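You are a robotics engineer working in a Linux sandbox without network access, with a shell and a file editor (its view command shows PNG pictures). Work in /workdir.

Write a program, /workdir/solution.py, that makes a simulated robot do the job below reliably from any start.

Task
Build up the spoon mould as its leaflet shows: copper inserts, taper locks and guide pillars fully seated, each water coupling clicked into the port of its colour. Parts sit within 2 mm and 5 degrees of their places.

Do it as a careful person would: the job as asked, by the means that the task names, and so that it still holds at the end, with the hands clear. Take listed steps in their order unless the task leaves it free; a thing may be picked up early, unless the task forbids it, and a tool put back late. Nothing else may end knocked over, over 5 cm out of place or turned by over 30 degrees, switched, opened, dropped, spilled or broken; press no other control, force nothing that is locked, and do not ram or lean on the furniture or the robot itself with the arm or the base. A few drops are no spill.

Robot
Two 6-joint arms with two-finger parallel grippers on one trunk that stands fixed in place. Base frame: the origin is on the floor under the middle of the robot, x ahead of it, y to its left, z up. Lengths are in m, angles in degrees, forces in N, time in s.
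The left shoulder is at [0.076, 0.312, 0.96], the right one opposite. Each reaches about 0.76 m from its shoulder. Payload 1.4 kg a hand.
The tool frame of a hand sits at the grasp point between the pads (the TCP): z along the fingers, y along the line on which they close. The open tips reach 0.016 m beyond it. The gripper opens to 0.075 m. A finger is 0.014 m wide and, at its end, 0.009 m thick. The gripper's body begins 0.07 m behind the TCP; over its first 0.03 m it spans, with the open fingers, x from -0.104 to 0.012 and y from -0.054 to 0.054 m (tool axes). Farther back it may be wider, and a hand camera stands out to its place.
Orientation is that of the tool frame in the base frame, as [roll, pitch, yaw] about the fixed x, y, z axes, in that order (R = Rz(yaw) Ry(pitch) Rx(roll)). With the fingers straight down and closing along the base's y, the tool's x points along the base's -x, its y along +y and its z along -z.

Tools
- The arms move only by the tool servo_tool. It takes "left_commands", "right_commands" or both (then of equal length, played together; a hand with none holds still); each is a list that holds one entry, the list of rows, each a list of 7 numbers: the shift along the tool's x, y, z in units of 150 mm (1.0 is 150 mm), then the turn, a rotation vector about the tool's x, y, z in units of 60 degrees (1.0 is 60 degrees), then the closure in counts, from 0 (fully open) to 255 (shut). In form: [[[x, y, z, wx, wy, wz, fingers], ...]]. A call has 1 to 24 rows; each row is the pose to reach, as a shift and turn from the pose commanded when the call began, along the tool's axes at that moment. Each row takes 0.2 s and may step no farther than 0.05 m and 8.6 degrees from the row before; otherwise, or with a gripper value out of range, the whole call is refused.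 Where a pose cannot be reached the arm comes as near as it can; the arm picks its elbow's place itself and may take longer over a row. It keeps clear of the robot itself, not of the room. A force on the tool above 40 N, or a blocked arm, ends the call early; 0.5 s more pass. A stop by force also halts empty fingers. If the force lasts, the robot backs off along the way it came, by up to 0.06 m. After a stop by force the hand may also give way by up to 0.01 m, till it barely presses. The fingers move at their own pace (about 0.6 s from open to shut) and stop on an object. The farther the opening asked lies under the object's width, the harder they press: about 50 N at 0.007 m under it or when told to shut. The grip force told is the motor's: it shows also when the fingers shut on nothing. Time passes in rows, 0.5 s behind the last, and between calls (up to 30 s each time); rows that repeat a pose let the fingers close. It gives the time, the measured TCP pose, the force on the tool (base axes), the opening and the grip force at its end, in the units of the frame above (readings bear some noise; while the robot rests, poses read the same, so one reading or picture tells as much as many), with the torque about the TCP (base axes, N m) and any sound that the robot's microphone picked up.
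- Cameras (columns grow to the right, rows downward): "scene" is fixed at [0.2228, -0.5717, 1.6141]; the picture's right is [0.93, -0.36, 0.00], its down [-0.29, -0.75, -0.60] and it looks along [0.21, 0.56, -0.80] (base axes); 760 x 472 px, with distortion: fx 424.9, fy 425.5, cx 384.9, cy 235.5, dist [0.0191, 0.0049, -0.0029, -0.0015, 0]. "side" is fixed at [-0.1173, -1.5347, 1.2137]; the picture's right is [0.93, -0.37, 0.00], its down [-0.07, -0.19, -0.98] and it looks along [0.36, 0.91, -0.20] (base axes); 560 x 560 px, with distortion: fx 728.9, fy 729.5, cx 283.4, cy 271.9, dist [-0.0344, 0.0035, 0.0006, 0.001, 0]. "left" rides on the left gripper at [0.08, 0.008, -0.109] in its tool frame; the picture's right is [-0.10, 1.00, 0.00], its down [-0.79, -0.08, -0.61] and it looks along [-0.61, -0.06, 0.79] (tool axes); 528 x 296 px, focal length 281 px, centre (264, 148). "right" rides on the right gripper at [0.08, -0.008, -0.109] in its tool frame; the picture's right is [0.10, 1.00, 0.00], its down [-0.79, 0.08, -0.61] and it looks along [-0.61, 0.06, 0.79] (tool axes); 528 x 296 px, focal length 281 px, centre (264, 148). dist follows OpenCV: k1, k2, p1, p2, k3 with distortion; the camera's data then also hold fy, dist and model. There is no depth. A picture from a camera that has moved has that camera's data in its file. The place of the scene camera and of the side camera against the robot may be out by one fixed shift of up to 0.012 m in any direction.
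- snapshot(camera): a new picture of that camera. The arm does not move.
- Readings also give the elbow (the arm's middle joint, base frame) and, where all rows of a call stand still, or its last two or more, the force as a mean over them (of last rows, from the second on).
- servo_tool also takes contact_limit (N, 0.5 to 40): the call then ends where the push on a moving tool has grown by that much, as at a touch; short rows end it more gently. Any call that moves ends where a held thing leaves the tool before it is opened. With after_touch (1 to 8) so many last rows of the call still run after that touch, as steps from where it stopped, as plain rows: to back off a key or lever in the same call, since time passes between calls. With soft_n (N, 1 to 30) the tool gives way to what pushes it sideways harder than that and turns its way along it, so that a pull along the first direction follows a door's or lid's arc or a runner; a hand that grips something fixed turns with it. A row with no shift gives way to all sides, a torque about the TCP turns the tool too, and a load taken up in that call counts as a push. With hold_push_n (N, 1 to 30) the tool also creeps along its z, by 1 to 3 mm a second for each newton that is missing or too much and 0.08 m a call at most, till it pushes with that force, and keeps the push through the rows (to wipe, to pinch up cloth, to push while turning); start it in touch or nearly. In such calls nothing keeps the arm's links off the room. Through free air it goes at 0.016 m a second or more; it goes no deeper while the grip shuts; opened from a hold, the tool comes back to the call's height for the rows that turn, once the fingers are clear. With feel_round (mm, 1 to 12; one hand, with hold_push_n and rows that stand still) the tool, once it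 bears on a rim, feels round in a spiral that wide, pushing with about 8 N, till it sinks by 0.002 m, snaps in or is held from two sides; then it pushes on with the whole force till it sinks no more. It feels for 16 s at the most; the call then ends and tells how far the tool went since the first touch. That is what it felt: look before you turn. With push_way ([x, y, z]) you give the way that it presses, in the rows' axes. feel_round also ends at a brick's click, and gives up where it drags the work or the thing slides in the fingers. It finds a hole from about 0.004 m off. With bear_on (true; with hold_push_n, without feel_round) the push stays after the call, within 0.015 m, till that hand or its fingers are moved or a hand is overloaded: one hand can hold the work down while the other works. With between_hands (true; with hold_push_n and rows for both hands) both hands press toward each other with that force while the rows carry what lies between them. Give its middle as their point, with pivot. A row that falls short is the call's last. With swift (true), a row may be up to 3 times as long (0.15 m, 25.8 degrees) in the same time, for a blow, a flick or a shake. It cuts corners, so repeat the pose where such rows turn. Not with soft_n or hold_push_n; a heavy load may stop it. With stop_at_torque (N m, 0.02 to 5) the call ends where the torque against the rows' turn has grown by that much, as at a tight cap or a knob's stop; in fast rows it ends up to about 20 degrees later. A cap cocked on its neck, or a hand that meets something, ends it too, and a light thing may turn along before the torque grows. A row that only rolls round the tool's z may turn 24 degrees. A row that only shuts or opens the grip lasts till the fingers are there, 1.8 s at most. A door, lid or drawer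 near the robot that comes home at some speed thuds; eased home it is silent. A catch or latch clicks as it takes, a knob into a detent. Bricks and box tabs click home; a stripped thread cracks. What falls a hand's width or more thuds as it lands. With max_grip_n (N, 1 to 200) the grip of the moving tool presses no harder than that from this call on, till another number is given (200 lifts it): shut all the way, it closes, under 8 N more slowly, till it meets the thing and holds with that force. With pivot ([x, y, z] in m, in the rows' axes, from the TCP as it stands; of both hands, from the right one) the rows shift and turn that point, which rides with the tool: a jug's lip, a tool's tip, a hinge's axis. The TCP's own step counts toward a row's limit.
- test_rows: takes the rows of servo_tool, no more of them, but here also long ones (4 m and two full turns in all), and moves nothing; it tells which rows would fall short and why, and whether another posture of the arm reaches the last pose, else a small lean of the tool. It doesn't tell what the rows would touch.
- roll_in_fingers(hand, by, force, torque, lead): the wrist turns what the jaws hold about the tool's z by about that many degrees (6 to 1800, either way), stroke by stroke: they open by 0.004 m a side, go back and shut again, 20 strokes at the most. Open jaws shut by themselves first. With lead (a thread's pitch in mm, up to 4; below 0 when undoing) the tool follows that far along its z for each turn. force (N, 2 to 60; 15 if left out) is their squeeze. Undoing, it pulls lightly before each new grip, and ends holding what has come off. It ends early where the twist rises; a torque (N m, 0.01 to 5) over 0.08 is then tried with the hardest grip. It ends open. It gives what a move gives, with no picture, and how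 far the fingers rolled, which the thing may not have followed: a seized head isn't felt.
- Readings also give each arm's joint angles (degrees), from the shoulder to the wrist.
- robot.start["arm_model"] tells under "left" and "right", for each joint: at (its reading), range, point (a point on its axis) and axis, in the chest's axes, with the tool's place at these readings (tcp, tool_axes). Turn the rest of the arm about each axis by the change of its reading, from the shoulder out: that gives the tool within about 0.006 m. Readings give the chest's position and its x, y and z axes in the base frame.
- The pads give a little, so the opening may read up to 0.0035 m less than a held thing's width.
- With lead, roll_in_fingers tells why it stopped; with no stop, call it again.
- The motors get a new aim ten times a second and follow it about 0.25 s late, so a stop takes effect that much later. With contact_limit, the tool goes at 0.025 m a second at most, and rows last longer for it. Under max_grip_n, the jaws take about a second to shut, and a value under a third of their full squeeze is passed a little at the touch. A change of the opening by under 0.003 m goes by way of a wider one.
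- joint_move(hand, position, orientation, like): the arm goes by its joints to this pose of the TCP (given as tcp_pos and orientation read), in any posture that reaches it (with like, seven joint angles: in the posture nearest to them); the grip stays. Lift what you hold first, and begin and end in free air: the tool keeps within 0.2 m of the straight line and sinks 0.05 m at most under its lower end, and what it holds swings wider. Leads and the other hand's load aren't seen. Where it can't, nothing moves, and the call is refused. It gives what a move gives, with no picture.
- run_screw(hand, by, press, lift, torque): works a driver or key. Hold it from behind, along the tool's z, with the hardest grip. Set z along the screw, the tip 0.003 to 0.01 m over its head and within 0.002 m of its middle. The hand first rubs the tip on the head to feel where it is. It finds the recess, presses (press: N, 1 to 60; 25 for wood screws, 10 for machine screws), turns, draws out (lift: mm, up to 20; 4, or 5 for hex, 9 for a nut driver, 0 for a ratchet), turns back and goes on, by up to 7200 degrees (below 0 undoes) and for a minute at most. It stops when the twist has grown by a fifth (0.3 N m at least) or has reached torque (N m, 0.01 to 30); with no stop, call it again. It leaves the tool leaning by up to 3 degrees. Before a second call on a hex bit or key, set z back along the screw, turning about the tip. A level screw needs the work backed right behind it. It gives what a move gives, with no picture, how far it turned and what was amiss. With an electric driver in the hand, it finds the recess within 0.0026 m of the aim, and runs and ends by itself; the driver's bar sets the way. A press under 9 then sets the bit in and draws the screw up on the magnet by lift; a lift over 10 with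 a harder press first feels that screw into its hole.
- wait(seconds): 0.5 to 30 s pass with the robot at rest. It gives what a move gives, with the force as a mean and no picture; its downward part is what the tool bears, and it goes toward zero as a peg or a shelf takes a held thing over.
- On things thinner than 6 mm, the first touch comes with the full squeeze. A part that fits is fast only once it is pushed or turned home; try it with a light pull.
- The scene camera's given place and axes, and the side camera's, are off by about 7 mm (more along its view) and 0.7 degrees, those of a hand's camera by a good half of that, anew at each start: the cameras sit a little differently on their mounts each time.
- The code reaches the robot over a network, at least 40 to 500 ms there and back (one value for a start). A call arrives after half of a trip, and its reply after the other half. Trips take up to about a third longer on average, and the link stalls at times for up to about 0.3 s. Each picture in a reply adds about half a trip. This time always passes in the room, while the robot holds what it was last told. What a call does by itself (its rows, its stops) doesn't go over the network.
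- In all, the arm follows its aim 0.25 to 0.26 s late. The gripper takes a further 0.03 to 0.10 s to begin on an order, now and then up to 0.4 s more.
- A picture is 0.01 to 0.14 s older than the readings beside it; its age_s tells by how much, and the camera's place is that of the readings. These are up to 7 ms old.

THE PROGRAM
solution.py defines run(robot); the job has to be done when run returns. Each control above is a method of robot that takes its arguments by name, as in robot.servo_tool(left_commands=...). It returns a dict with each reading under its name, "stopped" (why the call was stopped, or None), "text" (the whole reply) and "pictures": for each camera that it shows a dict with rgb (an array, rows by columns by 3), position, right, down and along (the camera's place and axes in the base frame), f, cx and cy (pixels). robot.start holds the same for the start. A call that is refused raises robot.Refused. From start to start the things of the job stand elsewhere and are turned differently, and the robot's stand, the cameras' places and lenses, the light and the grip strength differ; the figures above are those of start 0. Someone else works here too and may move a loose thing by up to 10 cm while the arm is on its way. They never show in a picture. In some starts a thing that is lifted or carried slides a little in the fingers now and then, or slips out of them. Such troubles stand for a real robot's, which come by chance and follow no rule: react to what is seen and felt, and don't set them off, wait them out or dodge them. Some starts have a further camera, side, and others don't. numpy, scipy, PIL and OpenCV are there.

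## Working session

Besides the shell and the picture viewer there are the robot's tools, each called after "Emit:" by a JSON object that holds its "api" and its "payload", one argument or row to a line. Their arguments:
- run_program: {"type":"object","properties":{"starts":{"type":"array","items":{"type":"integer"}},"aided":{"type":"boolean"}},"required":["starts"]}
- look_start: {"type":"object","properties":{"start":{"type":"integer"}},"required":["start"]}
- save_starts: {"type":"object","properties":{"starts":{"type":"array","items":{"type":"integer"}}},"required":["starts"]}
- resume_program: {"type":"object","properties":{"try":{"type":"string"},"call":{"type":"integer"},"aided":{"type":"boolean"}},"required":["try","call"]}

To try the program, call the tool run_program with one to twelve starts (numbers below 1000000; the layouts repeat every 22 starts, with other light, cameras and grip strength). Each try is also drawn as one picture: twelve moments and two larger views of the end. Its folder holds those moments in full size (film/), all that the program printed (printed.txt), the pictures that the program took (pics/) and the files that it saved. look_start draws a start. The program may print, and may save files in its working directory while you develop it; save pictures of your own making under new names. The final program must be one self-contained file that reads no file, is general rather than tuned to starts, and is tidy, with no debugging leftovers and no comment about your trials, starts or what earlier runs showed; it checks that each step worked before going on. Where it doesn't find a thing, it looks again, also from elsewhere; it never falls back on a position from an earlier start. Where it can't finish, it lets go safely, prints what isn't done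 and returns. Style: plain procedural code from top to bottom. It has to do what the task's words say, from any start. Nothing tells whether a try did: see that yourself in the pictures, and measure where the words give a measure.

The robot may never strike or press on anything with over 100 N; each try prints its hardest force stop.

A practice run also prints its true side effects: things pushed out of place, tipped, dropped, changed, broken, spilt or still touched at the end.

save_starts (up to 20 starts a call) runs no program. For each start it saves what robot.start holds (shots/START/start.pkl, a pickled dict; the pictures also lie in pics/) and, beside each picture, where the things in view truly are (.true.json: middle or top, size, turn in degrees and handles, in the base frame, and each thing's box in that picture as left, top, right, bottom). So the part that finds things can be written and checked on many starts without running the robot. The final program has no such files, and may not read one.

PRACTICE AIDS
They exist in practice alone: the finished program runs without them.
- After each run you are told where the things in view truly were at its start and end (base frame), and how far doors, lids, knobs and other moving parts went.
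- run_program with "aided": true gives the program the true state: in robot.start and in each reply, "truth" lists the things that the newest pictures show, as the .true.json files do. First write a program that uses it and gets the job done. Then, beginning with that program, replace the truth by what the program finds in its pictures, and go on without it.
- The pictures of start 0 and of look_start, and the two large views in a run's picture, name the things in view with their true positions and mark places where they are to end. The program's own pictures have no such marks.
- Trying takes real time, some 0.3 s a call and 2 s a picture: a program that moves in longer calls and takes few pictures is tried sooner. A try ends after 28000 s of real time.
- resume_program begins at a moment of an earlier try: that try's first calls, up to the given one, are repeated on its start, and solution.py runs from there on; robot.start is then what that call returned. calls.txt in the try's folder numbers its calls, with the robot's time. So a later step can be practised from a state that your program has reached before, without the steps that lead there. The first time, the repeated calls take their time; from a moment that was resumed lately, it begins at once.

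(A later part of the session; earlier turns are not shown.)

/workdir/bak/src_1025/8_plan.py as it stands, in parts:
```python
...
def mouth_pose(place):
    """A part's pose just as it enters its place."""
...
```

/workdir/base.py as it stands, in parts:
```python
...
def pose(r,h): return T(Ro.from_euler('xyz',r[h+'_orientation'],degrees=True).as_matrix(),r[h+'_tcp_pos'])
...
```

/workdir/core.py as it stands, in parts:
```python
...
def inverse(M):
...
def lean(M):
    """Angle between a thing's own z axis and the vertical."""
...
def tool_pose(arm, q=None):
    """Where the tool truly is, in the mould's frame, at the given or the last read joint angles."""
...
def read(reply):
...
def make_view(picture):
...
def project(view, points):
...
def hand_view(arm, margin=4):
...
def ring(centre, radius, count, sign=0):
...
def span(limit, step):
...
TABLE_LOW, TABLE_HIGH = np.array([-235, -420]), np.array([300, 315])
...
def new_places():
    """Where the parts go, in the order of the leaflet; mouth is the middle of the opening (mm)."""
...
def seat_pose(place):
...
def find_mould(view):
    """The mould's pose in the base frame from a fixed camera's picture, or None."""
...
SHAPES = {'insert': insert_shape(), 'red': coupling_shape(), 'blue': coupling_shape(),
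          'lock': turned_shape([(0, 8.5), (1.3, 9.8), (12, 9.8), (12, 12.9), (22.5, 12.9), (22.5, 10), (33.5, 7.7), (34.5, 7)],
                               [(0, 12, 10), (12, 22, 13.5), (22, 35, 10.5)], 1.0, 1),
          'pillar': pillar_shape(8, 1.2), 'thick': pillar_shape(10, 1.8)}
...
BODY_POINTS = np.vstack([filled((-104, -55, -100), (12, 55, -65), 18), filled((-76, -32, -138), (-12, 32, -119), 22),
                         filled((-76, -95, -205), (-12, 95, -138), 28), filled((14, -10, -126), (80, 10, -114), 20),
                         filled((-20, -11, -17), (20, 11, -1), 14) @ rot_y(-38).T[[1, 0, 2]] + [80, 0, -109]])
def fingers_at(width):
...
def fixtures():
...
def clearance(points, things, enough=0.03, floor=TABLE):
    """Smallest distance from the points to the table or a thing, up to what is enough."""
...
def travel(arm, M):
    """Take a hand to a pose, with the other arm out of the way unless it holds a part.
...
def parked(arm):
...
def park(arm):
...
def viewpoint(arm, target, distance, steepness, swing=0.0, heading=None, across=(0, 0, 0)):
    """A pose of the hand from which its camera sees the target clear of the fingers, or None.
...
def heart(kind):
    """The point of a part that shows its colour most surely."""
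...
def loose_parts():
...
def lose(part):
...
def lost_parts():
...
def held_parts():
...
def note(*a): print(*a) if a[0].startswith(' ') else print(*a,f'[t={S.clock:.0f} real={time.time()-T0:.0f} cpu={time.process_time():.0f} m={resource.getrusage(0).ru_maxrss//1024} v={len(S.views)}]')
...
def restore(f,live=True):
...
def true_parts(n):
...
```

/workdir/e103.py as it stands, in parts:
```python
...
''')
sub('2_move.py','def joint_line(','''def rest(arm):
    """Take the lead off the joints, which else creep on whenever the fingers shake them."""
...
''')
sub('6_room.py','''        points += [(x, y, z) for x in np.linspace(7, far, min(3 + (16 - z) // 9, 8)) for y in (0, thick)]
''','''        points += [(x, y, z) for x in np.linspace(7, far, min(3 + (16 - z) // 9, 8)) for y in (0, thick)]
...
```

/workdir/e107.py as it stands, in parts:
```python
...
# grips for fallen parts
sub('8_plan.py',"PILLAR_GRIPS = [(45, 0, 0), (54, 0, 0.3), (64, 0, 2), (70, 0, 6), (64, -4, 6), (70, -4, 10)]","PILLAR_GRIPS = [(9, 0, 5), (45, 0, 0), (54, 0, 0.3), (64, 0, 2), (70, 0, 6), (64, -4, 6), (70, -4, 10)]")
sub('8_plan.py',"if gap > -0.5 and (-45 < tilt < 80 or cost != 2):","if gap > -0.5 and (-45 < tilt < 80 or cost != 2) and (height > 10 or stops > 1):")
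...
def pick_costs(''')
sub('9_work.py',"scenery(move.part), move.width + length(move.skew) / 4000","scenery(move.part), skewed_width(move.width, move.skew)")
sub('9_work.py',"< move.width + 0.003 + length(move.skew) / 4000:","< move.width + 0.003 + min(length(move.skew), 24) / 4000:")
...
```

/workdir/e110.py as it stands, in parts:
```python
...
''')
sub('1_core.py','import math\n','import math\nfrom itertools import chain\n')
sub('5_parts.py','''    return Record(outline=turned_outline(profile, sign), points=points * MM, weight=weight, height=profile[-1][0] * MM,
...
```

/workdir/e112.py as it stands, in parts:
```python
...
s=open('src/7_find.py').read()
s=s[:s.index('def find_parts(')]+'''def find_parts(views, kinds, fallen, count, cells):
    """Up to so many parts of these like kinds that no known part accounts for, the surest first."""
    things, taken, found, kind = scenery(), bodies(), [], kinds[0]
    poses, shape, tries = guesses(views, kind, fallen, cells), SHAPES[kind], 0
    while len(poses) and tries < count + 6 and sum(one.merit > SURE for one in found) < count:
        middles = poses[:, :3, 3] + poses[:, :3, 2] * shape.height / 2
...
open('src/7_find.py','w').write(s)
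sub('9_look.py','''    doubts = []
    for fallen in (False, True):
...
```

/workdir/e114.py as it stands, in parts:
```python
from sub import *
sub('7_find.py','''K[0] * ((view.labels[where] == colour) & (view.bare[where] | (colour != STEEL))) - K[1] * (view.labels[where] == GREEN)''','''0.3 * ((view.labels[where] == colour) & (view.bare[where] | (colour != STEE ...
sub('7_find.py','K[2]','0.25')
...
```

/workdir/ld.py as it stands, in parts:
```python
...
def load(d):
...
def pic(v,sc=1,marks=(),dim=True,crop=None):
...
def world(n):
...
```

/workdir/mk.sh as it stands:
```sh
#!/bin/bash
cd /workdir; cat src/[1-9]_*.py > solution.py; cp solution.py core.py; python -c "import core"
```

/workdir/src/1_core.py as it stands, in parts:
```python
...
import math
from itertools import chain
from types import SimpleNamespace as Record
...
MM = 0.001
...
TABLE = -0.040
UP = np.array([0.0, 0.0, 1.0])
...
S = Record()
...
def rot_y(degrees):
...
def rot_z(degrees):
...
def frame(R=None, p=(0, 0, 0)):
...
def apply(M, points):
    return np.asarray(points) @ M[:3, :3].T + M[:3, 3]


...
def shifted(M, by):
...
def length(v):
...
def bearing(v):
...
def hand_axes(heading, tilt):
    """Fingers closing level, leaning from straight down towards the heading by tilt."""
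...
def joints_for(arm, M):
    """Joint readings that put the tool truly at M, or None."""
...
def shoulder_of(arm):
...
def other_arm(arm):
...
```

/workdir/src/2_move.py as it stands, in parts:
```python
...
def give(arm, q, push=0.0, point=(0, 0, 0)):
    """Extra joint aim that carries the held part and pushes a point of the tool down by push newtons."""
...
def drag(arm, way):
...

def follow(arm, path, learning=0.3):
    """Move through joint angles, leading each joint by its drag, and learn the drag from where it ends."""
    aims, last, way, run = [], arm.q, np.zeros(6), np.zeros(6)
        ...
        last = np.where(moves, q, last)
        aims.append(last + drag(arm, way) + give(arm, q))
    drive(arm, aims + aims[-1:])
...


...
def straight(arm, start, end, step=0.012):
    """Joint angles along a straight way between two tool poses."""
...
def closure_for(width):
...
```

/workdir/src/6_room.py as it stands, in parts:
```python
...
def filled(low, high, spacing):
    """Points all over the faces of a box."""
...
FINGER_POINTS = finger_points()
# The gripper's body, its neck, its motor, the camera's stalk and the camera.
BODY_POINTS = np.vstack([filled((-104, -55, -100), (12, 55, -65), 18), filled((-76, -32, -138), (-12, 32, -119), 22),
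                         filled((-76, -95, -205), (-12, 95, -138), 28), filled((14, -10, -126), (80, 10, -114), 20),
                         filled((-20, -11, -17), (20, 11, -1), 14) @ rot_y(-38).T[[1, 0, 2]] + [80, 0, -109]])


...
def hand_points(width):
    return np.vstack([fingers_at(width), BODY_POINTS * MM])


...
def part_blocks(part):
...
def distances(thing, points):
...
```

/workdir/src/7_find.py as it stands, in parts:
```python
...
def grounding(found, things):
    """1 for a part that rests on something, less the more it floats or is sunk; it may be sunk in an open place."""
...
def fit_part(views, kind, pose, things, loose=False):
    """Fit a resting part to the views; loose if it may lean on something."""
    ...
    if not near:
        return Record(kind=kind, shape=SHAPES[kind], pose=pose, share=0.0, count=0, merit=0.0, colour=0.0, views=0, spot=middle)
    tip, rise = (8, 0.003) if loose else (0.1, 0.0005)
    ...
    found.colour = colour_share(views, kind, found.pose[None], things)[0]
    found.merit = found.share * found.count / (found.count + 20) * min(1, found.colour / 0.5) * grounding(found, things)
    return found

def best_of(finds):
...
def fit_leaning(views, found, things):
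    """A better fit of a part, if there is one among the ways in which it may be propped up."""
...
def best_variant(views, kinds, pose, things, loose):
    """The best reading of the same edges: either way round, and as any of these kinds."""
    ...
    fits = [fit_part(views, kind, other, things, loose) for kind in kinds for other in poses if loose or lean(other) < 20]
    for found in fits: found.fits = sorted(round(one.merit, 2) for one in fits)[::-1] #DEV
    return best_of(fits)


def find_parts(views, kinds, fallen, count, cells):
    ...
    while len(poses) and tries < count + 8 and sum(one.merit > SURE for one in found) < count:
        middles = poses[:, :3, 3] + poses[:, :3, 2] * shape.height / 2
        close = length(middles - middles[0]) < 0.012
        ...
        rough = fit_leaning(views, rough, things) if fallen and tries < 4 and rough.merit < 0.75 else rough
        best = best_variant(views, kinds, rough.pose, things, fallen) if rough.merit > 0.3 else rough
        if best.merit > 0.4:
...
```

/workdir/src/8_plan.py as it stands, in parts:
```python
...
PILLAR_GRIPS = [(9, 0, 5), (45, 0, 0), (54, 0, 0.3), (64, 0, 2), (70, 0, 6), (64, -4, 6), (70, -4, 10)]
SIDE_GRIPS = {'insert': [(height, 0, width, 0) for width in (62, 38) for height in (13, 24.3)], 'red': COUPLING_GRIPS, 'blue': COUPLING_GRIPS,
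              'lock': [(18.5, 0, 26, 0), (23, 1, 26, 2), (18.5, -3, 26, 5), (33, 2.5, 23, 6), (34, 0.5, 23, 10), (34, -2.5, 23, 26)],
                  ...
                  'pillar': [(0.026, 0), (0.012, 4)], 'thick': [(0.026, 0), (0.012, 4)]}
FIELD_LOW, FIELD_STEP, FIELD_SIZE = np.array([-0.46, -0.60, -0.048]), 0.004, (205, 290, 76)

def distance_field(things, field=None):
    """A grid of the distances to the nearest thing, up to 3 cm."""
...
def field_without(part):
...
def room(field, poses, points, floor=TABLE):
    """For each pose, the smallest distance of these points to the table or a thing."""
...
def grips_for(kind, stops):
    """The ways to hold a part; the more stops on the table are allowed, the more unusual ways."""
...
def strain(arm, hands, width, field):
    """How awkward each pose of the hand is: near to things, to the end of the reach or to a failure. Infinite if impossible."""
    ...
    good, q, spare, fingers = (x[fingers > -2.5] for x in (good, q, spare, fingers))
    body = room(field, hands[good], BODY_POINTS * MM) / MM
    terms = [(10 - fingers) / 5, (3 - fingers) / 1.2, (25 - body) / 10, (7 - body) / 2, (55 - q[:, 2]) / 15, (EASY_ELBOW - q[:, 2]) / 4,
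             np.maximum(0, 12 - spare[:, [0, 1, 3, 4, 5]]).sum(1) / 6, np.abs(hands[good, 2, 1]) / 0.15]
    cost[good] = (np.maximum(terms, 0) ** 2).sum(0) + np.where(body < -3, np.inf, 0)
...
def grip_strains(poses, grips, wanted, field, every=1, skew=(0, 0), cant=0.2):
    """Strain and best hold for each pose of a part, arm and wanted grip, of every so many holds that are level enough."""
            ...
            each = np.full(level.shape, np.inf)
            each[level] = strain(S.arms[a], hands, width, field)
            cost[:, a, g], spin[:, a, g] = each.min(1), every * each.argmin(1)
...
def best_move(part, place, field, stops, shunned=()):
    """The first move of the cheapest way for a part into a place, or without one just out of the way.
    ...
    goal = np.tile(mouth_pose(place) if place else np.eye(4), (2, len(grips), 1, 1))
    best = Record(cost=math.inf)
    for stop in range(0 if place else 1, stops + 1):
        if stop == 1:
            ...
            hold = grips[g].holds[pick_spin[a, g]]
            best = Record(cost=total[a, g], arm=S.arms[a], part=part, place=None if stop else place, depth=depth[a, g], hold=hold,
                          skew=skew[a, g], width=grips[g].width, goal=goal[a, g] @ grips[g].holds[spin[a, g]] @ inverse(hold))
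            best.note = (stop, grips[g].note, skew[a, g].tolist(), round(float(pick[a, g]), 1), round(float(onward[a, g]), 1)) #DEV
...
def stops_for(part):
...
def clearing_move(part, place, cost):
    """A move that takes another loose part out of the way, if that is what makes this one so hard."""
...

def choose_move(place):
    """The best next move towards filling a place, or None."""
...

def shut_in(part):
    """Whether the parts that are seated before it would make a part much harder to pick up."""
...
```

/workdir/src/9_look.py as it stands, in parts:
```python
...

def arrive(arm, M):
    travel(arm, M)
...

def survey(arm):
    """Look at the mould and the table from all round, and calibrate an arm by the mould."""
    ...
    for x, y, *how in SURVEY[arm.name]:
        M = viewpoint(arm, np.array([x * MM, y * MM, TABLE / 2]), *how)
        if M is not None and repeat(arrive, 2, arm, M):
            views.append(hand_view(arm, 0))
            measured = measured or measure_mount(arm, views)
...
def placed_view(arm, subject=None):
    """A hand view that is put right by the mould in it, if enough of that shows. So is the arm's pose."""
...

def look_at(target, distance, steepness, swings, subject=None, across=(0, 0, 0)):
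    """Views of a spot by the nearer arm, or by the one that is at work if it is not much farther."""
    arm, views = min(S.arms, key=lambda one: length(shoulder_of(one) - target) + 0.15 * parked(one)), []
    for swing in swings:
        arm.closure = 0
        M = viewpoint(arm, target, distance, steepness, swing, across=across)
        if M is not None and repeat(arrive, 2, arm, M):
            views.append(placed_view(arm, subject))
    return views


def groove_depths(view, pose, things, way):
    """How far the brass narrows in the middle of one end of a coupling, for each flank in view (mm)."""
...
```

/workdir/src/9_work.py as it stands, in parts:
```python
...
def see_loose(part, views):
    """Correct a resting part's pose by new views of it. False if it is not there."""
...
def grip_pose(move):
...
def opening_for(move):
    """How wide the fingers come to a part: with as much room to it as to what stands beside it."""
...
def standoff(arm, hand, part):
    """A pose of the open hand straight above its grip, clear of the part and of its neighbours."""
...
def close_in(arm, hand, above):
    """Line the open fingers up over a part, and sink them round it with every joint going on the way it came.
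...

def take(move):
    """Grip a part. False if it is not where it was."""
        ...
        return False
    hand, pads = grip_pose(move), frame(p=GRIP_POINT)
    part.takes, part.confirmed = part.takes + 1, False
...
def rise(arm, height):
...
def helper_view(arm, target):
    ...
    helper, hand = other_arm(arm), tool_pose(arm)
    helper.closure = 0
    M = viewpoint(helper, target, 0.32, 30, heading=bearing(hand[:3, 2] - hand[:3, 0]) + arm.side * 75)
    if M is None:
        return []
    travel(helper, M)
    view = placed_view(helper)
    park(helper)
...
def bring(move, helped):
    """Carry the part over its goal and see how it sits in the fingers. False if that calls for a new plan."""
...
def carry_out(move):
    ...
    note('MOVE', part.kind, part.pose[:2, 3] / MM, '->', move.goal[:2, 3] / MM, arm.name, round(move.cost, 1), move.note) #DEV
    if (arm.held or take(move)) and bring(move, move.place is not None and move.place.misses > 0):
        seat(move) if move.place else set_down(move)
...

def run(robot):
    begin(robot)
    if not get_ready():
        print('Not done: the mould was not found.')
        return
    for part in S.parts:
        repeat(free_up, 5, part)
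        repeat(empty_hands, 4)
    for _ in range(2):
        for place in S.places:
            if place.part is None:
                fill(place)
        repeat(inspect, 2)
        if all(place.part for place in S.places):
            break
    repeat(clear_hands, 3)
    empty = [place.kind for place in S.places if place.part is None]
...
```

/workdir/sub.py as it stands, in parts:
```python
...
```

View /workdir/v/a.png

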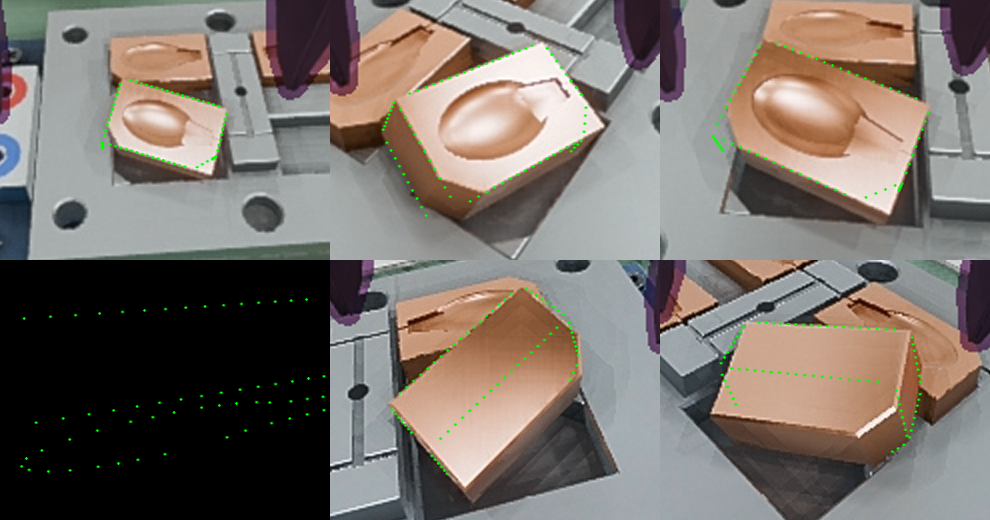

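```bash
cd /workdir; cat > e115.py <<'E'
from sub import *
sub('1_core.py','''    return np.asarray(points) @ M[:3, :3].T + M[:3, 3]
''','''    return (np.reshape(points, (-1, 3)) @ M[:3, :3].T + M[:3, 3]).reshape(np.shape(points))
''')
sub('7_find.py','''share=0.0, count=0, merit=0.0, colour=0.0, views=0, spot=middle)''','''support=0.0, merit=0.0, colour=0.0, views=0, spot=middle)''')
sub('7_find.py','''    found.merit = found.share * found.count / (found.count + 20) * min(1, found.colour / 0.5) * grounding(found, things)
''','''    found.support = found.share * found.count / (found.count + 20) * grounding(found, things)
    found.merit = found.support * min(1, found.colour / 0.5)
''')
sub('7_find.py','''    for found in fits: found.fits = sorted(round(one.merit, 2) for one in fits)[::-1] #DEV
    return best_of(fits)
''','''    for found in fits if kinds[0] == 'insert' else []:
        found.merit = found.support * min(1, max(one.colour for one in fits) / 0.5)
    for found in fits: found.fits = sorted(round(one.merit, 2) for one in fits)[::-1] #DEV
    return best_of(fits)
''')
between('7_find.py','        middles = poses[:, :3, 3] + poses[:, :3, 2]','        best = best_variant(views, kinds, rough.pose','''        middles = poses[:, :2, 3] + poses[:, :2, 2] * shape.height / 2
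        close, upmost = length(middles - middles[0]) < 0.012, np.abs(poses[:, 2, :3]).argmax(1)
        rivals = [[pose for pose in poses[close & (upmost == axis)][:3] if clearance(apply(pose, shape.points), taken, floor=-1) > -0.003]
                  for axis in range(3)]
        roughs = [best_of(fit_part(views, kind, pose, things, fallen) for pose in group) for group in rivals if group]
        poses, tries = poses[~close], tries + bool(roughs)
        if not roughs:
            continue
        if fallen and tries < 4 and best_of(roughs).merit < 0.75:
            roughs = [fit_leaning(views, rough, things) for rough in roughs]
        rough = best_of(roughs)
''')
# looking
between('9_look.py','def arrive(','def survey(','''def go_to_view(arm, target, *how):
    """Take a hand to where it sees the target as `viewpoint` is asked to. False if there is no such place."""
    if other_arm(arm).held is None:
        park(other_arm(arm))
    M = viewpoint(arm, target, *how)
    if M is not None:
        arm.closure = 0
        travel(arm, M)
    return M is not None


''')
sub('9_look.py','''        M = viewpoint(arm, np.array([x * MM, y * MM, TABLE / 2]), *how)
        if M is not None and repeat(arrive, 2, arm, M):
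''','''        if repeat(go_to_view, 2, arm, np.array([x * MM, y * MM, TABLE / 2]), *how):
''')
between('9_look.py','def look_at(','def groove_depths(','''def look_at(target, distance, steepness, swings, subject=None, across=(0, 0, 0)):
    """Views of a spot by the nearer arm, or by the one that is at work if it is not much farther; else by the other."""
    for arm in sorted(S.arms, key=lambda one: length(shoulder_of(one) - target) + 0.15 * parked(one)):
        views = [placed_view(arm, subject) for swing in swings
                 if arm.held is None and repeat(go_to_view, 2, arm, target, distance, steepness, swing, None, across)]
        if views:
            break
    return views


''')
sub('9_work.py','''    helper.closure = 0
    M = viewpoint(helper, target, 0.32, 30, heading=bearing(hand[:3, 2] - hand[:3, 0]) + arm.side * 75)
    if M is None:
        return []
    travel(helper, M)
''','''    if not go_to_view(helper, target, 0.32, 30, 0, bearing(hand[:3, 2] - hand[:3, 0]) + arm.side * 75):
        return []
''')
sub('8_plan.py',"[(height, 0, width, 0) for width in (62, 38) for height in (13, 24.3)]","[(height, 0, width, 0) for width in (62, 38) for height in (13, 24.3, -0.3)]")
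E
python e115.py; ./mk.sh; python t91.py; grep -n "height > 10" src/8_plan.py
```

```text
038:240 31 35
0.8445797562599182 [-22.3   48.29   9.13] 23.721816816813412 [0.84, 0.74, 0.72, 0.62]
  lean 24 merit 0.62 share 0.88 count 422 colour 0.37 ground 1.00
  lean 24 merit 0.62 share 0.64 count 422 colour 0.56 ground 1.00
  lean 157 merit 0.69 share 0.77 count 286 colour 0.48 ground 1.00
  lean 157 merit 0.74 share 0.79 count 290 colour 0.67 ground 1.00
038:241 33 43
0.8042914867401123 [-16.17 -49.31  11.93] 157.3300224119571 [0.8, 0.67, 0.45, 0.45]
  lean 157 merit 0.80 share 0.84 count 333 colour 0.72 ground 1.00
  lean 157 merit 0.67 share 0.71 count 332 colour 0.73 ground 1.00
  lean 23 merit 0.45 share 0.47 count 505 colour 0.74 ground 1.00
  lean 23 merit 0.45 share 0.46 count 506 colour 0.73 ground 1.00
67:                if gap > -0.5 and (-45 < tilt < 80 or cost != 2) and (height > 10 or stops > 1):
```

```bash
cd /workdir; cat > t92.py <<'E'
from ld import *
S=load('039:169');arm=S.arms[0];arm.fix=np.eye(4)
j=json.load(open('runs/039_start169/pics/114_scene.json'));j['rgb']=cv2.imread('runs/039_start169/pics/114_scene.png')[:,:,::-1].copy()
v=make_view(j);S.places=new_places();M=find_mould(v);v.pose=inverse(M)@v.pose
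q=S.views[-1].q;print(q);H=tool_pose(arm,q)
a=pic(v,4,[(project(v,apply(H,BODY_POINTS*MM)),(255,255,0)),(project(v,apply(H,fingers_at(.075))),(0,255,0))],dim=False,crop=(project(v,apply(H,[[-.03,0,-.12]]))[0],1000,600))
b=cv2.imread('start0/pics/000_side.png');b=cv2.resize(b[100:400,150:450],None,fx=2,fy=2,interpolation=cv2.INTER_CUBIC)
cv2.imwrite('v/a.png',np.hstack([a,b]))
E
python t92.py
```

```text
[ 17.06  78.07  60.48 -34.57  91.23   0.45]
```

View /workdir/v/a.png

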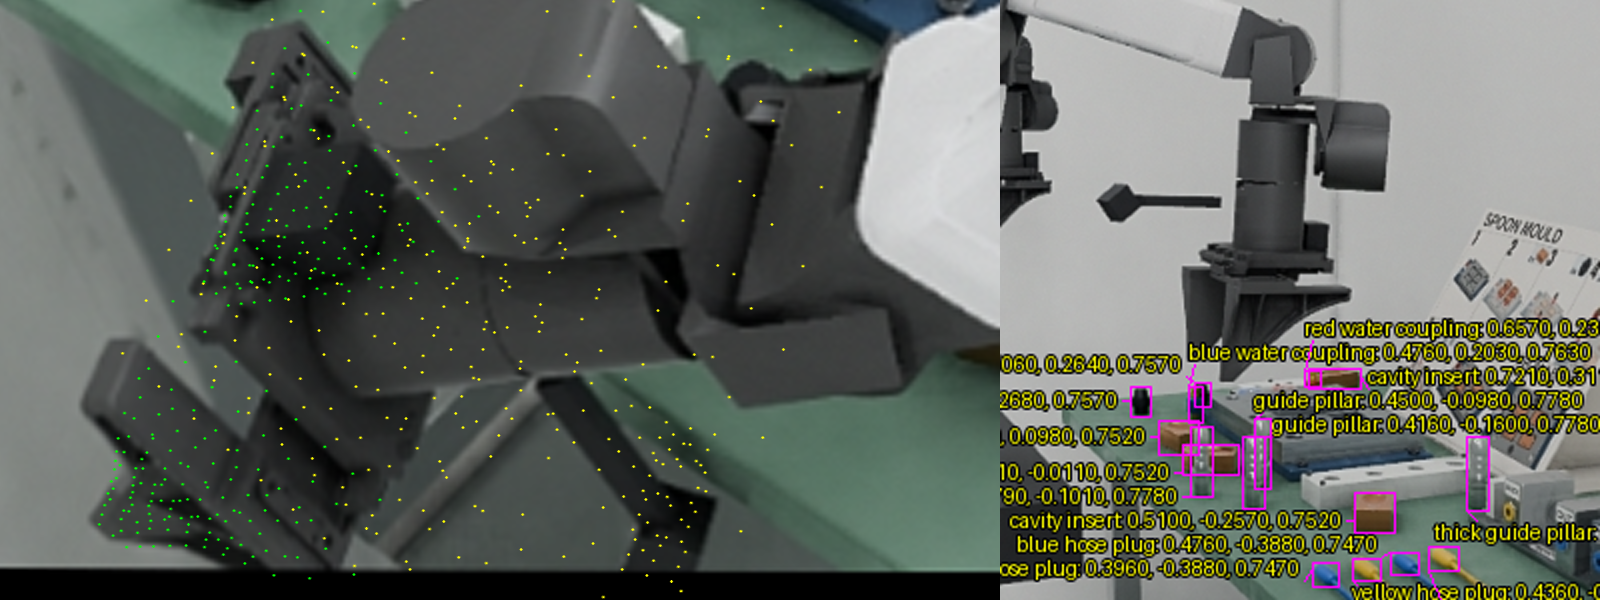

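```bash
cd /workdir; for d in runs/0[23]*_start{18,150,172,194,216,238,15,147,169}; do [ -f $d/log.txt ] && { echo "== $d"; grep -A14 "^MOVE lock \[ *[12][0-9][0-9]\.[0-9]* *2[4-9]" $d/log.txt | grep "MOVE\|shut\|Trying\|at grip" | head -6 | sed 's/  */ /g; s/\[t=.*//' | cut -c1-120; grep "^Not done\|built" $d/log.txt; }; done 2>/dev/null
```

```text
== runs/020_start18
== runs/026_start150
MOVE lock [216.6 252. ] -> [-72. -0.] left 9.8 (0, (0, 60.0, 31), 0, 8.8, 1.0) 
Trying again: the left arm was stopped: stopped in row 19 (left hand): the force on the tool passed its limit at 40 N (t
MOVE lock [216.6 252. ] -> [-72. -0.] left 9.8 (0, (0, 60.0, 31), 0, 8.8, 1.0) 
 at grip [ 2.6 -2.1 8.9]
Trying again: the fingers did not get to the part
MOVE lock [219.5 252. ] -> [-72. 0.] left 14.5 (0, (0, 57.5, 23), 0, 12.5, 0.9) 
== runs/028_start150
== runs/029_start150
== runs/030_start172
MOVE lock [215.8 251.9] -> [-72. -0.] left 13.6 (0, (0, 60.0, 31), [0, 0], 12.6, 1.0) 
MOVE lock [222. 251.4] -> [-72. 0.] left 18.6 (0, (4, 60.0, 31), [0, 0], 17.6, 1.0) 
 at grip [2.6 0. 1.9]
 shut 0.0171
Trying again: the left arm was stopped: stopped in row 22 (left hand): the held thing left the tool; the commanded pose 
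== runs/031_start172
== runs/033_start194
MOVE lock [215.8 251.7] -> [-72. 0.] left 14.5 (0, (0, 62.5, 34), [0, 0], 13.4, 1.1) 
 at grip [-0.8 -0.5 -0.5]
 shut 0.0002
Trying again: the fingers did not close on the part
MOVE lock [215.8 251.7] -> [-72. 0.] left 17.9 (0, (0, 62.5, 34), [0, 0], 15.8, 1.1) 
 at grip [-1.1 0.3 -3.7]
The mould is built up.
== runs/035_start194
== runs/036_start216
MOVE lock [216.2 251.9] -> [-72. 0.] left 13.8 (0, (0, 62.5, 33, 2.5), [0, 0], 12.7, 1.1) 
 at grip [-3.9 -0.3 -3.8]
 at grip [ 2.3 -1.3 -0.2]
MOVE lock [216.2 251.9] -> [-72. 0.] left 17.5 (0, (0, 62.5, 33, 2.5), [0, 0], 15.4, 1.1) 
 at grip [-0.1 -0.2 -1.9]
 shut 0.0173
The mould is built up.
== runs/038_start238
MOVE lock [216.2 251.9] -> [-72. 0.] left 17.4 (0, (0, 62.5, 34, 0.5), [0, 0], 16.4, 1.1) 
 at grip [-2.2 -2. -4.2]
 at grip [-1.7 -0.8 1.4]
 shut 0.0
MOVE lock [216.2 251.9] -> [-72. 0.] left 21.0 (0, (0, 62.5, 34, 0.5), [0, 0], 18.9, 1.1) 
== runs/020_start15
== runs/026_start147
Not done: lock
== runs/030_start169
MOVE lock [149.6 271.4] -> [-190. 70.] right 49.3 (1, (4, 62.5, 34), [0, -18], 41.0, 8.2) 
MOVE red [-98.4 229.6] -> [ 24. 147.8] right 2.7 (0, (0, 40.0, 29), [0, 0], 2.0, 0.7) 
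 at grip [2.1 0.7 0.9]
 shut 0.0188
Not done: lock
== runs/032_start169
== runs/039_start169
```

```bash
cd /workdir; cat > e116.py <<'E'
from sub import *
sub('6_room.py','''# The gripper's body, its neck, its motor, the camera's stalk and the camera.
BODY_POINTS = np.vstack([filled((-104, -55, -100), (12, 55, -65), 18), filled((-76, -32, -138), (-12, 32, -119), 22),
                         filled((-76, -95, -205), (-12, 95, -138), 28), filled((14, -10, -126), (80, 10, -114), 20),
                         filled((-20, -11, -17), (20, 11, -1), 14) @ rot_y(-38).T[[1, 0, 2]] + [80, 0, -109]])
''','''# The gripper's body, its neck, the camera's stalk and the camera.
BODY_POINTS = np.vstack([filled((-104, -55, -100), (12, 55, -65), 18), filled((-76, -32, -205), (-12, 32, -119), 22),
                         filled((14, -10, -126), (80, 10, -114), 20),
                         filled((-20, -11, -17), (20, 11, -1), 14) @ rot_y(-38).T[[1, 0, 2]] + [80, 0, -109]])
# The wrist's motor, which does not roll with the hand, measured from the axis of that roll.
ROLL_AXIS, MOTOR_POINTS = np.array([-44, 0, 0]), filled((-95, -32, -205), (-60, 32, -138), 28)
''')
sub('6_room.py','''    return np.vstack([fingers_at(width), BODY_POINTS * MM])
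''','''    motors = [(MOTOR_POINTS @ rot_z(roll) + ROLL_AXIS) * MM for roll in (-90, 0, 90)]
    return np.vstack([fingers_at(width), BODY_POINTS * MM] + motors)
''')
sub('8_plan.py','''    body = room(field, hands[good], BODY_POINTS * MM) / MM
''','''    wrists = hands[good] @ frame(p=ROLL_AXIS * MM)
    wrists[:, :3, :3] = wrists[:, :3, :3] @ Rotation.from_rotvec(np.outer(arm.side * q[:, 5], UP), degrees=True).as_matrix()
    body = np.minimum(room(field, hands[good], BODY_POINTS * MM), room(field, wrists, MOTOR_POINTS * MM)) / MM
''')
sub('8_plan.py',""".sum(1) / 6, np.abs(hands[good, 2, 1]) / 0.15]""",""".sum(1) / 6]""")
sub('8_plan.py',"""each[level] = strain(S.arms[a], hands, width, field)""","""each[level] = strain(S.arms[a], hands, width, field) + (hands[:, 2, 1] / 0.15) ** 2""")
sub('8_plan.py',"""            best = Record(cost=total[a, g], arm=S.arms[a], part=part, place=None if stop else place, depth=depth[a, g], hold=hold,
                          skew=skew[a, g], width=grips[g].width, goal=""","""            best = Record(cost=total[a, g], pick=pick[a, g], arm=S.arms[a], part=part, place=None if stop else place, depth=depth[a, g],
                          hold=hold, stroke=None, skew=skew[a, g], width=grips[g].width, goal=""")
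sub('8_plan.py',"""    best = Record(cost=math.inf)
    for stop in""","""    best = NO_MOVE
    for stop in""")
sub('8_plan.py',"""FIELD_LOW, FIELD_STEP,""","""# Where the shut fingertips may meet a part to rake it along: the angle up from behind it, the gap to it, the push and the cost.
TOUCHES = [(15, 0.006, 0.0, 0), (55, 0.002, 1.0, 3), (72, 0.002, 2.0, 5), (90, 0.002, 2.5, 8)]
FINGERTIP = np.array([0.0, 0.0, 0.015])
NO_MOVE = Record(cost=math.inf, pick=math.inf, part=None)
FIELD_LOW, FIELD_STEP,""")
between('8_plan.py','def choose_move(','def shut_in(','''def stroke_costs(part, field):
    """Short level strokes that nothing bars for a part, each with how hard it is to pick up afterwards."""
    strokes, grips = ring((0, 0, 0), 0.04, 16)[:, :3], grips_for(part.kind, stops_for(part))
    poses = np.array([[shifted(part.pose, stroke * share) for share in np.linspace(0, 1, 5)] for stroke in strokes])
    gaps = room(field, poses.reshape(-1, 4, 4), part.shape.points, -1).reshape(len(strokes), -1)
    beyond = (part.pose[:3, 3] + 2 * strokes)[:, :2] / MM
    free = (gaps.min(1) > min(gaps[0, 0], 0.002) - 0.001) & ((beyond > TABLE_LOW) & (beyond < TABLE_HIGH)).all(1)
    picks = grip_strains(poses[:, -1], grips, np.full((2, len(grips)), True), field, 2, cant=0.55)[0] + [grip.cost for grip in grips]
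    far = np.min([length(poses[:, -1, :3, 3] - shoulder_of(arm)) for arm in S.arms], 0)
    costs = np.minimum(picks.min((1, 2)), 25) + np.maximum(far - 0.6, 0) / 0.02 + (0.03 - gaps[:, -1]) / 0.01
    return list(zip(strokes[free], costs[free]))


def raking_move(part):
    """The best stroke of the shut fingertips to draw a part to where it is easier to grip."""
    field, own, best = field_without(part), distance_field(part_blocks(part)), NO_MOVE
    middle = apply(part.pose, UP * part.shape.height / 2)
    headings, tilts, rolls = (x.ravel() for x in np.meshgrid(span(60, 15), np.r_[-15:60:7.5, 60:76:3], span(90, 30)))
    turns = np.array([frame(hand_axes(heading, tilt) @ rot_z(roll)) for heading, tilt, roll in zip(headings, tilts, rolls)])
    for (stroke, after), (angle, gap, force, extra), arm in product(stroke_costs(part, field), TOUCHES, S.arms):
        ray = middle + np.outer(np.arange(0, 0.06, 0.0005), rot_z(bearing(-stroke)) @ rot_y(-angle)[:, 0])
        tip = ray[(np.min([distances(body, ray) for body in part_blocks(part)], 0) > gap).argmax()]
        hands = frame(rot_z(bearing(tip - shoulder_of(arm))), tip) @ turns @ frame(p=-FINGERTIP)
        costs = after + extra + np.abs(rolls) / 60 + sum(strain(arm, shifted(hands, stroke * share), 0, field) for share in (0, 1)) / 2
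        costs[room(own, hands, fingers_at(0), -1) < -0.002] = math.inf
        if costs.min() < best.cost:
            best = Record(cost=costs.min(), arm=arm, part=part, hand=hands[costs.argmin()], stroke=stroke, force=force)
            best.goal, best.note = shifted(part.pose, stroke), ('rake', angle, *(float(x[costs.argmin()]) for x in (headings, tilts, rolls)), round(float(after), 1)) #DEV
    return best


def lying_in(place):
    """The loose parts that are in or over a place."""
    points = np.vstack([apply(pose, SHAPES[place.kind].points) for pose in (seat_pose(place), mouth_pose(place))])
    return [part for part in loose_parts() if clearance(points, part_blocks(part), floor=-1) < 0.001]


def choose_move(place):
    """The best next move towards filling a place, which may first have to be cleared; or None."""
    intruders, best = lying_in(place), NO_MOVE
    parts = held_parts() or intruders or [part for part in loose_parts() if part.kind == place.kind]
    for direct, part in product((True, False), parts):
        goal = place if part.kind == place.kind and all(other is part for other in intruders) else None
        if direct and goal or not direct and best.cost > 6:
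            move = best_move(part, goal, field_without(part), 0 if direct else max(stops_for(part), 2 * (goal is None)))
            best = Record(**{**vars(move), 'cost': move.cost + part.takes}) if move.cost + part.takes < best.cost else best
    if best.cost > 14 and parts and not held_parts():
        best = clearing_move(best.part or parts[0], place, best.cost) or best
    if best.pick > 12 and parts and not held_parts():
        rake = raking_move(best.part or parts[0])
        best = rake if rake.cost < best.pick + 2 * (best.part or parts[0]).takes else best
    return best if best.cost < math.inf else None


''')
sub('1_core.py','from itertools import chain','from itertools import chain, product')
E
python e116.py; ./mk.sh; cat > t93.py <<'E'
from ld import *
for n in (15,18):
    world(n)
    p=max([p for p in S.parts if p.kind=='lock'],key=lambda p:p.pose[0,3])
    for o in S.parts:
        if o is not p and o.kind in('lock','insert'): o.pose=None
    t=time.process_time();m=raking_move(p);print(n,m.cost,getattr(m,'note',0),time.process_time()-t)
    if m.part: print(m.arm.name,m.stroke/MM,joints_for(m.arm,m.hand),joints_for(m.arm,shifted(m.hand,m.stroke)))
    m=choose_move(S.places[5]);print(m and (m.cost,m.note))
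E
python t93.py
```

```text
15 63.76980478140292 ('rake', 55, -30.0, 63.0, 90.0, 33.5) 6.369053513000001
right [ 36.96 -15.31   0.  ] [ 23.46  85.37  37.99   3.27 120.08 108.03] [ 19.48  86.23  36.63   2.63 116.7  105.63]
(63.76980478140292, ('rake', 55, -30.0, 63.0, 90.0, 33.5))
18 38.70560727454911 ('rake', 15, 0.0, 60.0, -60.0, 35.8) 5.604921142000002
left [ 28.28 -28.28   0.  ] [ -5.07  73.17  60.02 -18.3   86.34  56.47] [-2.03 83.22 38.66 -7.11 88.95 58.02]
(17.320130886186316, (0, (0, 62.5, 34, 0.5), [0, 0], 16.3, 1.1))
```

```bash
cd /workdir; cat > t94.py <<'E'
from ld import *
for n in (15,18):
    world(n)
    p=max([p for p in S.parts if p.kind=='lock'],key=lambda p:p.pose[0,3])
    print([(o.kind,(o.pose[:2,3]/MM).round().tolist()) for o in S.parts if length(o.pose[:2,3]-p.pose[:2,3])<.25])
    for o in S.parts:
        if o is not p and o.kind in('lock','insert'): o.pose=None
    print([(round(bearing(s)),round(float(c),1)) for s,c in stroke_costs(p,field_without(p))])
E
python t94.py
```

```text
[('lock', [-45.0, 225.0]), ('lock', [148.0, 272.0]), ('blue', [87.0, 202.0])]
[(0, 34.2), (22, 34.8), (158, 33.7), (180, 27.4), (-158, 25.7), (-135, 33.2), (-113, 32.4), (-90, 33.6), (-67, 34.0), (-45, 33.8), (-23, 33.5)]
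[('lock', [215.0, 252.0])]
[(0, 34.0), (22, 33.9), (45, 33.5), (135, 8.2), (158, 6.1), (180, 6.0), (-158, 17.1), (-135, 33.7), (-45, 35.8), (-23, 34.7)]
```

```bash
cd /workdir; cat > t95.py <<'E'
from ld import *
for n,b in ((15,-158),(15,-115),(18,180)):
    world(n)
    part=max([p for p in S.parts if p.kind=='lock'],key=lambda p:p.pose[0,3])
    for o in S.parts:
        if o is not part and o.kind in('lock','insert'): o.pose=None
    field, own = field_without(part), distance_field(part_blocks(part))
    middle = apply(part.pose, UP * part.shape.height / 2);stroke=rot_z(b)[:,0]*.04;arm=S.arms[n==15]
    headings, tilts, rolls = (x.ravel() for x in np.meshgrid(span(60, 15), np.r_[-15:60:7.5, 60:76:3], span(90, 30)))
    turns = np.array([frame(hand_axes(heading, tilt) @ rot_z(roll)) for heading, tilt, roll in zip(headings, tilts, rolls)])
    for angle,gap,_,_ in TOUCHES+[(110,.002,0,0)]:
        ray = middle + np.outer(np.arange(0, 0.06, 0.0005), rot_z(bearing(-stroke)) @ rot_y(-angle)[:, 0])
        tip = ray[(np.min([distances(body, ray) for body in part_blocks(part)], 0) > gap).argmax()]
        hands = frame(rot_z(bearing(tip - shoulder_of(arm))), tip) @ turns @ frame(p=-FINGERTIP)
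        a,c=strain(arm,hands,0,field),strain(arm,shifted(hands,stroke),0,field);o=room(own,hands,fingers_at(0),-1)/MM
        for k in np.argsort(a+c)[:2]:
            print(n,b,angle,(tip-part.pose[:3,3])/MM,headings[k],tilts[k],rolls[k],f'{a[k]:.1f} {c[k]:.1f} own {o[k]:.1f} body {room(field,hands[k][None],BODY_POINTS*MM)[0]/MM:.0f}',joints_for(arm,hands[k]))
E
python t95.py
```

```text
15 -158 15 [18.36  7.42 22.56] -60 -15.0 -90 inf inf own -0.1 body -1 None
15 -158 15 [18.36  7.42 22.56] -60 -15.0 -60 inf inf own -1.0 body 30 None
15 -158 55 [11.7   4.73 35.27] -60 -15.0 -90 inf inf own 1.4 body 11 None
15 -158 55 [11.7   4.73 35.27] -60 -15.0 -60 inf inf own 0.6 body 29 None
15 -158 72 [ 6.02  2.43 37.22] -15 66.0 60 32.4 18.8 own -5.8 body -2 [ 18.31  84.85  38.01  -3.25 104.12  67.15]
15 -158 72 [ 6.02  2.43 37.22] 15 75.0 30 inf inf own -3.6 body -22 None
15 -158 90 [ 0.    0.   37.25] -15 63.0 60 12.8 6.7 own -4.8 body 3 [ 18.5   84.1   36.82   1.75 103.61  67.82]
15 -158 90 [ 0.    0.   37.25] -15 66.0 60 16.7 22.9 own -4.7 body 1 [ 18.65  81.63  44.72  -6.73 104.12  67.16]
15 -158 110 [-6.82 -2.75 37.45] 0 60.0 -90 16.8 9.6 own -1.3 body 1 [ 22.83  82.55  41.91   0.34  93.68 -87.11]
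15 -158 110 [-6.82 -2.75 37.45] -15 63.0 60 12.1 18.1 own -1.4 body 2 [ 18.89  80.17  44.93  -2.42 103.61  67.82]
15 -115 15 [ 8.37 17.95 22.56] -60 -15.0 -90 inf inf own -0.1 body 7 None
15 -115 15 [ 8.37 17.95 22.56] -60 -15.0 -60 inf inf own 0.9 body 30 None
15 -115 55 [ 5.33 11.44 35.27] -60 -15.0 -90 inf inf own -0.5 body 15 None
15 -115 55 [ 5.33 11.44 35.27] -60 -15.0 -60 inf inf own -0.4 body 30 None
15 -115 72 [ 2.74  5.88 37.22] -15 69.0 60 23.5 17.4 own -5.5 body -1 [ 18.79  84.08  42.47 -10.   104.58  66.46]
15 -115 72 [ 2.74  5.88 37.22] 0 72.0 -60 16.7 51.6 own -6.1 body 1 [ 21.9   86.33  40.89 -14.47  93.62 -58.07]
15 -115 90 [ 0.    0.   37.25] -15 63.0 60 12.8 3.3 own -4.8 body 3 [ 18.5   84.1   36.82   1.75 103.61  67.82]
15 -115 90 [ 0.    0.   37.25] -15 66.0 60 16.7 11.8 own -4.7 body 1 [ 18.65  81.63  44.72  -6.73 104.12  67.16]
15 -115 110 [-3.11 -6.66 37.45] -15 60.0 60 5.4 2.8 own -0.4 body 6 [ 18.34  81.59  39.31   4.81 103.07  68.44]
15 -115 110 [-3.11 -6.66 37.45] -15 63.0 60 7.3 10.4 own -0.5 body 4 [ 18.49  79.34  46.67  -3.33 103.62  67.82]
18 180 15 [19.8   0.   22.56] 0 63.0 -60 5.7 2.8 own -4.0 body 10 [ -3.73  85.47  36.68 -10.35  86.43  56.76]
18 180 15 [19.8   0.   22.56] 0 66.0 -60 5.1 4.6 own -4.1 body 5 [ -3.75  83.43  43.75 -18.38  86.35  56.93]
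18 180 55 [12.62  0.   35.27] -30 63.0 60 0.8 0.5 own -2.9 body 23 [ -4.45  80.7   42.24  -6.47  59.45 -78.85]
18 180 55 [12.62  0.   35.27] 15 52.5 -90 1.5 0.3 own -3.6 body 25 [ -0.51  80.16  39.51   3.64 101.15  97.39]
18 180 72 [ 6.49  0.   37.22] 15 52.5 -90 0.3 0.1 own -4.4 body 29 [ -0.52  76.62  46.39   0.32 101.15  97.39]
18 180 72 [ 6.49  0.   37.22] -30 63.0 60 0.2 0.2 own -4.1 body 25 [ -4.49  77.63  48.21  -9.33  59.41 -78.88]
18 180 90 [ 0.    0.   37.25] 15 52.5 -90 0.1 0.1 own -4.2 body 29 [ -0.52  74.12  51.59  -2.37 101.15  97.38]
18 180 90 [ 0.    0.   37.25] -30 60.0 60 0.2 0.0 own -5.0 body 30 [ -4.24  76.11  48.63  -5.01  60.52 -80.36]
18 180 110 [-7.35  0.   37.45] -30 60.0 60 0.0 0.0 own -0.6 body 29 [ -4.29  73.52  54.02  -7.77  60.48 -80.39]
18 180 110 [-7.35  0.   37.45] 15 52.5 -90 0.0 0.1 own 1.0 body 26 [ -0.53  71.73  56.55  -4.93 101.14  97.38]
```

```bash
cd /workdir; cat > e117.py <<'E'
from sub import *
sub('8_plan.py','''FINGERTIP = np.array([0.0, 0.0, 0.015])
''','')
sub('8_plan.py','''    turns = np.array([frame(hand_axes(heading, tilt) @ rot_z(roll)) for heading, tilt, roll in zip(headings, tilts, rolls)])
''','''    turns = [hand_axes(heading, tilt) @ rot_z(roll) for heading, tilt, roll in zip(headings, tilts, rolls)]
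    turns = np.array([frame(R, R @ (np.clip(4 * R[2], -1, 1) * [0.007, 0.006, 0] - UP * 0.016)) for R in turns])
''')
sub('8_plan.py',''' @ turns @ frame(p=-FINGERTIP)''',''' @ turns''')
sub('8_plan.py','''TOUCHES = [(15, 0.006, 0.0, 0), (55, 0.002, 1.0, 3), (72, 0.002, 2.0, 5), (90, 0.002, 2.5, 8)]''','''TOUCHES = [(15, 0.010, 0.0, 0), (50, 0.003, 1.0, 3), (80, 0.001, 2.0, 5), (95, 0.001, 2.5, 8)]''')
sub('2_move.py','''def follow(arm, path, learning=0.3):
    """Move through joint angles, leading each joint by its drag, and learn the drag from where it ends."""''','''def follow(arm, path, learning=0.3, push=0.0):
    """Move through joint angles, leading each joint by its drag, and learn the drag from where it ends."""''')
sub('2_move.py','''drag(arm, way) + give(arm, q))''','''drag(arm, way) + give(arm, q, push))''')
between('9_work.py','def take(move):','''    hand, pads = grip_pose(move)''','''def home_in(arm, part):
    """Look at a part from the hand that is over it, and correct both by that. False if it is not where it was."""
    planned, view = part.pose, placed_view(arm, part)
    if not see_loose(part, [view]) and not part.confirmed:
        lose(part)
        return False
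    change = apply(part.pose, heart(part.kind)) - apply(planned, heart(part.kind))
    if not view.placed and length(change) < 0.007:
        arm.fix, part.pose = shifted(arm.fix, -change), shifted(part.pose, -change)
        return True
    return length(change) < 0.004


def rake(move):
    """Draw a part along with the shut fingertips. It has to be looked for afterwards."""
    arm, part, hand = move.arm, move.part, move.hand
    arm.closure = 255
    travel(arm, standoff(arm, hand, part))
    if not home_in(arm, part):
        return
    S.failures.append(hand)
    close_in(arm, hand, standoff(arm, hand, part))
    part.pose = shifted(part.pose, move.stroke)
    lose(part)
    hand_view(arm) #DEV
    follow(arm, [arm.q] * 3 + straight(arm, hand, shifted(hand, move.stroke), 0.004), 0, move.force)
    note('   raked', (tool_pose(arm) - hand)[:3, 3] / MM, move.stroke / MM, S.log[-2][4]); hand_view(arm) #DEV
    rise(arm, 0.04)


def take(move):
    """Grip a part. False if it is not where it was."""
    arm, part = move.arm, move.part
    arm.closure = closure_for(opening_for(move))
    travel(arm, standoff(arm, grip_pose(move), part))
    if not home_in(arm, part):
        return False
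''')
sub('9_work.py','''    if (arm.held or take(move)) and bring(''','''    if move.stroke is not None:
        rake(move)
    elif (arm.held or take(move)) and bring(''')
sub('9_work.py','''def run(robot):
    begin(robot)
    if not get_ready():
        print('Not done: the mould was not found.')
        return
    for part in S.parts:
        repeat(free_up, 5, part)
        repeat(empty_hands, 4)
    for _ in range(2):
        for place in S.places:
            if place.part is None:
                fill(place)
        repeat(inspect, 2)
        if all(place.part for place in S.places):
            break
''','''def build():
    for _ in range(2):
        for place in S.places:
            if place.part is None:
                fill(place)
        repeat(inspect, 2)
        if all(place.part for place in S.places):
            break


def run(robot):
    begin(robot)
    if not get_ready():
        print('Not done: the mould was not found.')
        return
    for part in S.parts:
        repeat(free_up, 5, part)
        repeat(empty_hands, 4)
    build()
''')
E
python e117.py; ./mk.sh; python t93.py; grep -n "^54\b\|^ *54 \|^5[3-6]" runs/030_start169/calls.txt runs/038_start238/calls.txt | cut -c1-150
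```

```text
15 40.91684688562379 ('rake', 95, -15.0, 66.0, 60.0, 25.7) 4.402632049
right [-36.96 -15.31   0.  ] [ 18.36  80.61  45.09  -6.12 103.79  67.  ] [ 21.11  71.27  64.94 -16.25 106.26  68.23]
(40.91684688562379, ('rake', 95, -15.0, 66.0, 60.0, 25.7))
18 10.404307985854166 ('rake', 50, 0.0, 63.0, -60.0, 6.1) 3.896494923999999
left [-36.96  15.31   0.  ] [ -3.65  79.5   44.44 -12.13  86.12  56.6 ] [ -5.51  68.74  67.39 -24.17  84.48  55.73]
(10.404307985854166, ('rake', 50, 0.0, 63.0, -60.0, 6.1))
runs/030_start169/calls.txt:53:53 168.0 s joint_move
runs/030_start169/calls.txt:54:54 168.1 s snapshot
runs/030_start169/calls.txt:55:55 202.2 s servo_tool
runs/030_start169/calls.txt:56:56 203.1 s joint_move
runs/038_start238/calls.txt:53:53 103.4 s joint_move
runs/038_start238/calls.txt:54:54 103.6 s snapshot
runs/038_start238/calls.txt:55:55 137.5 s servo_tool
runs/038_start238/calls.txt:56:56 143.3 s servo_tool
```

```bash
cd /workdir; cat > exp.py <<'E'
t=S.robot.start['time_s']
def ready(f,n):
    restore(f,False);S.views=[];S.log=[];S.field=distance_field(fixtures());S.failures=[];S.trouble=True;S.caution=.03;S.heard=''
    S.parts=true_parts(n)
    for p in S.parts: p.doubts=0;p.searches=0;p.confirmed=False;p.width=0
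    read(S.robot.start)
    for a in S.arms: a.aim=None
def from_view(d,i):
    restore(f'/workdir/runs/{d}/S.pkl',False);st=pickle.loads(S.views[i].state)
    for p,(P,seated,ih) in zip(S.parts,st): p.pose,p.seated,p.in_hand,p.searches,p.takes,p.doubts=P,seated,None,0,0,0;p.fallen=P is not None and lean(P)>12
    for pl in S.places: pl.part=None;pl.misses=0
    for p in S.parts:
        if p.seated: min(S.places,key=lambda pl:length(pl.mouth[:2]*MM-p.pose[:2,3])).part=p
    for p in lost_parts(): p.last_spot=next(s[0][:3,3] for k in range(i,0,-1) if hasattr(S.views[k],'state') for s in [pickle.loads(S.views[k].state)[[o is p for o in S.parts].index(True)]] if s[0] is not None)
    S.views=[];S.log=[];S.field=distance_field(fixtures());S.failures=[];S.trouble=True;S.heard=''
    read(S.robot.start)
    for a in S.arms: a.aim=None;a.held=None;a.fix=np.eye(4)
if abs(t-168.1)<1 or abs(t-103.6)<1:
    ready(*(('/workdir/runs/030_start169/S0.pkl',15) if t>150 else ('/workdir/runs/038_start238/S0.pkl',18)))
    min([p for p in S.parts if p.kind=='lock'],key=lambda p:p.pose[0,3]).kind='red'
    repeat(work_on,9,S.places[5]);print('RESULT',S.places[5].part is not None)
E
python chk.py
```

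```text
unused local eye finger_outline
unused local k true_parts
unused local None run
unused {'true_parts', 'sys', 'restore'}
```

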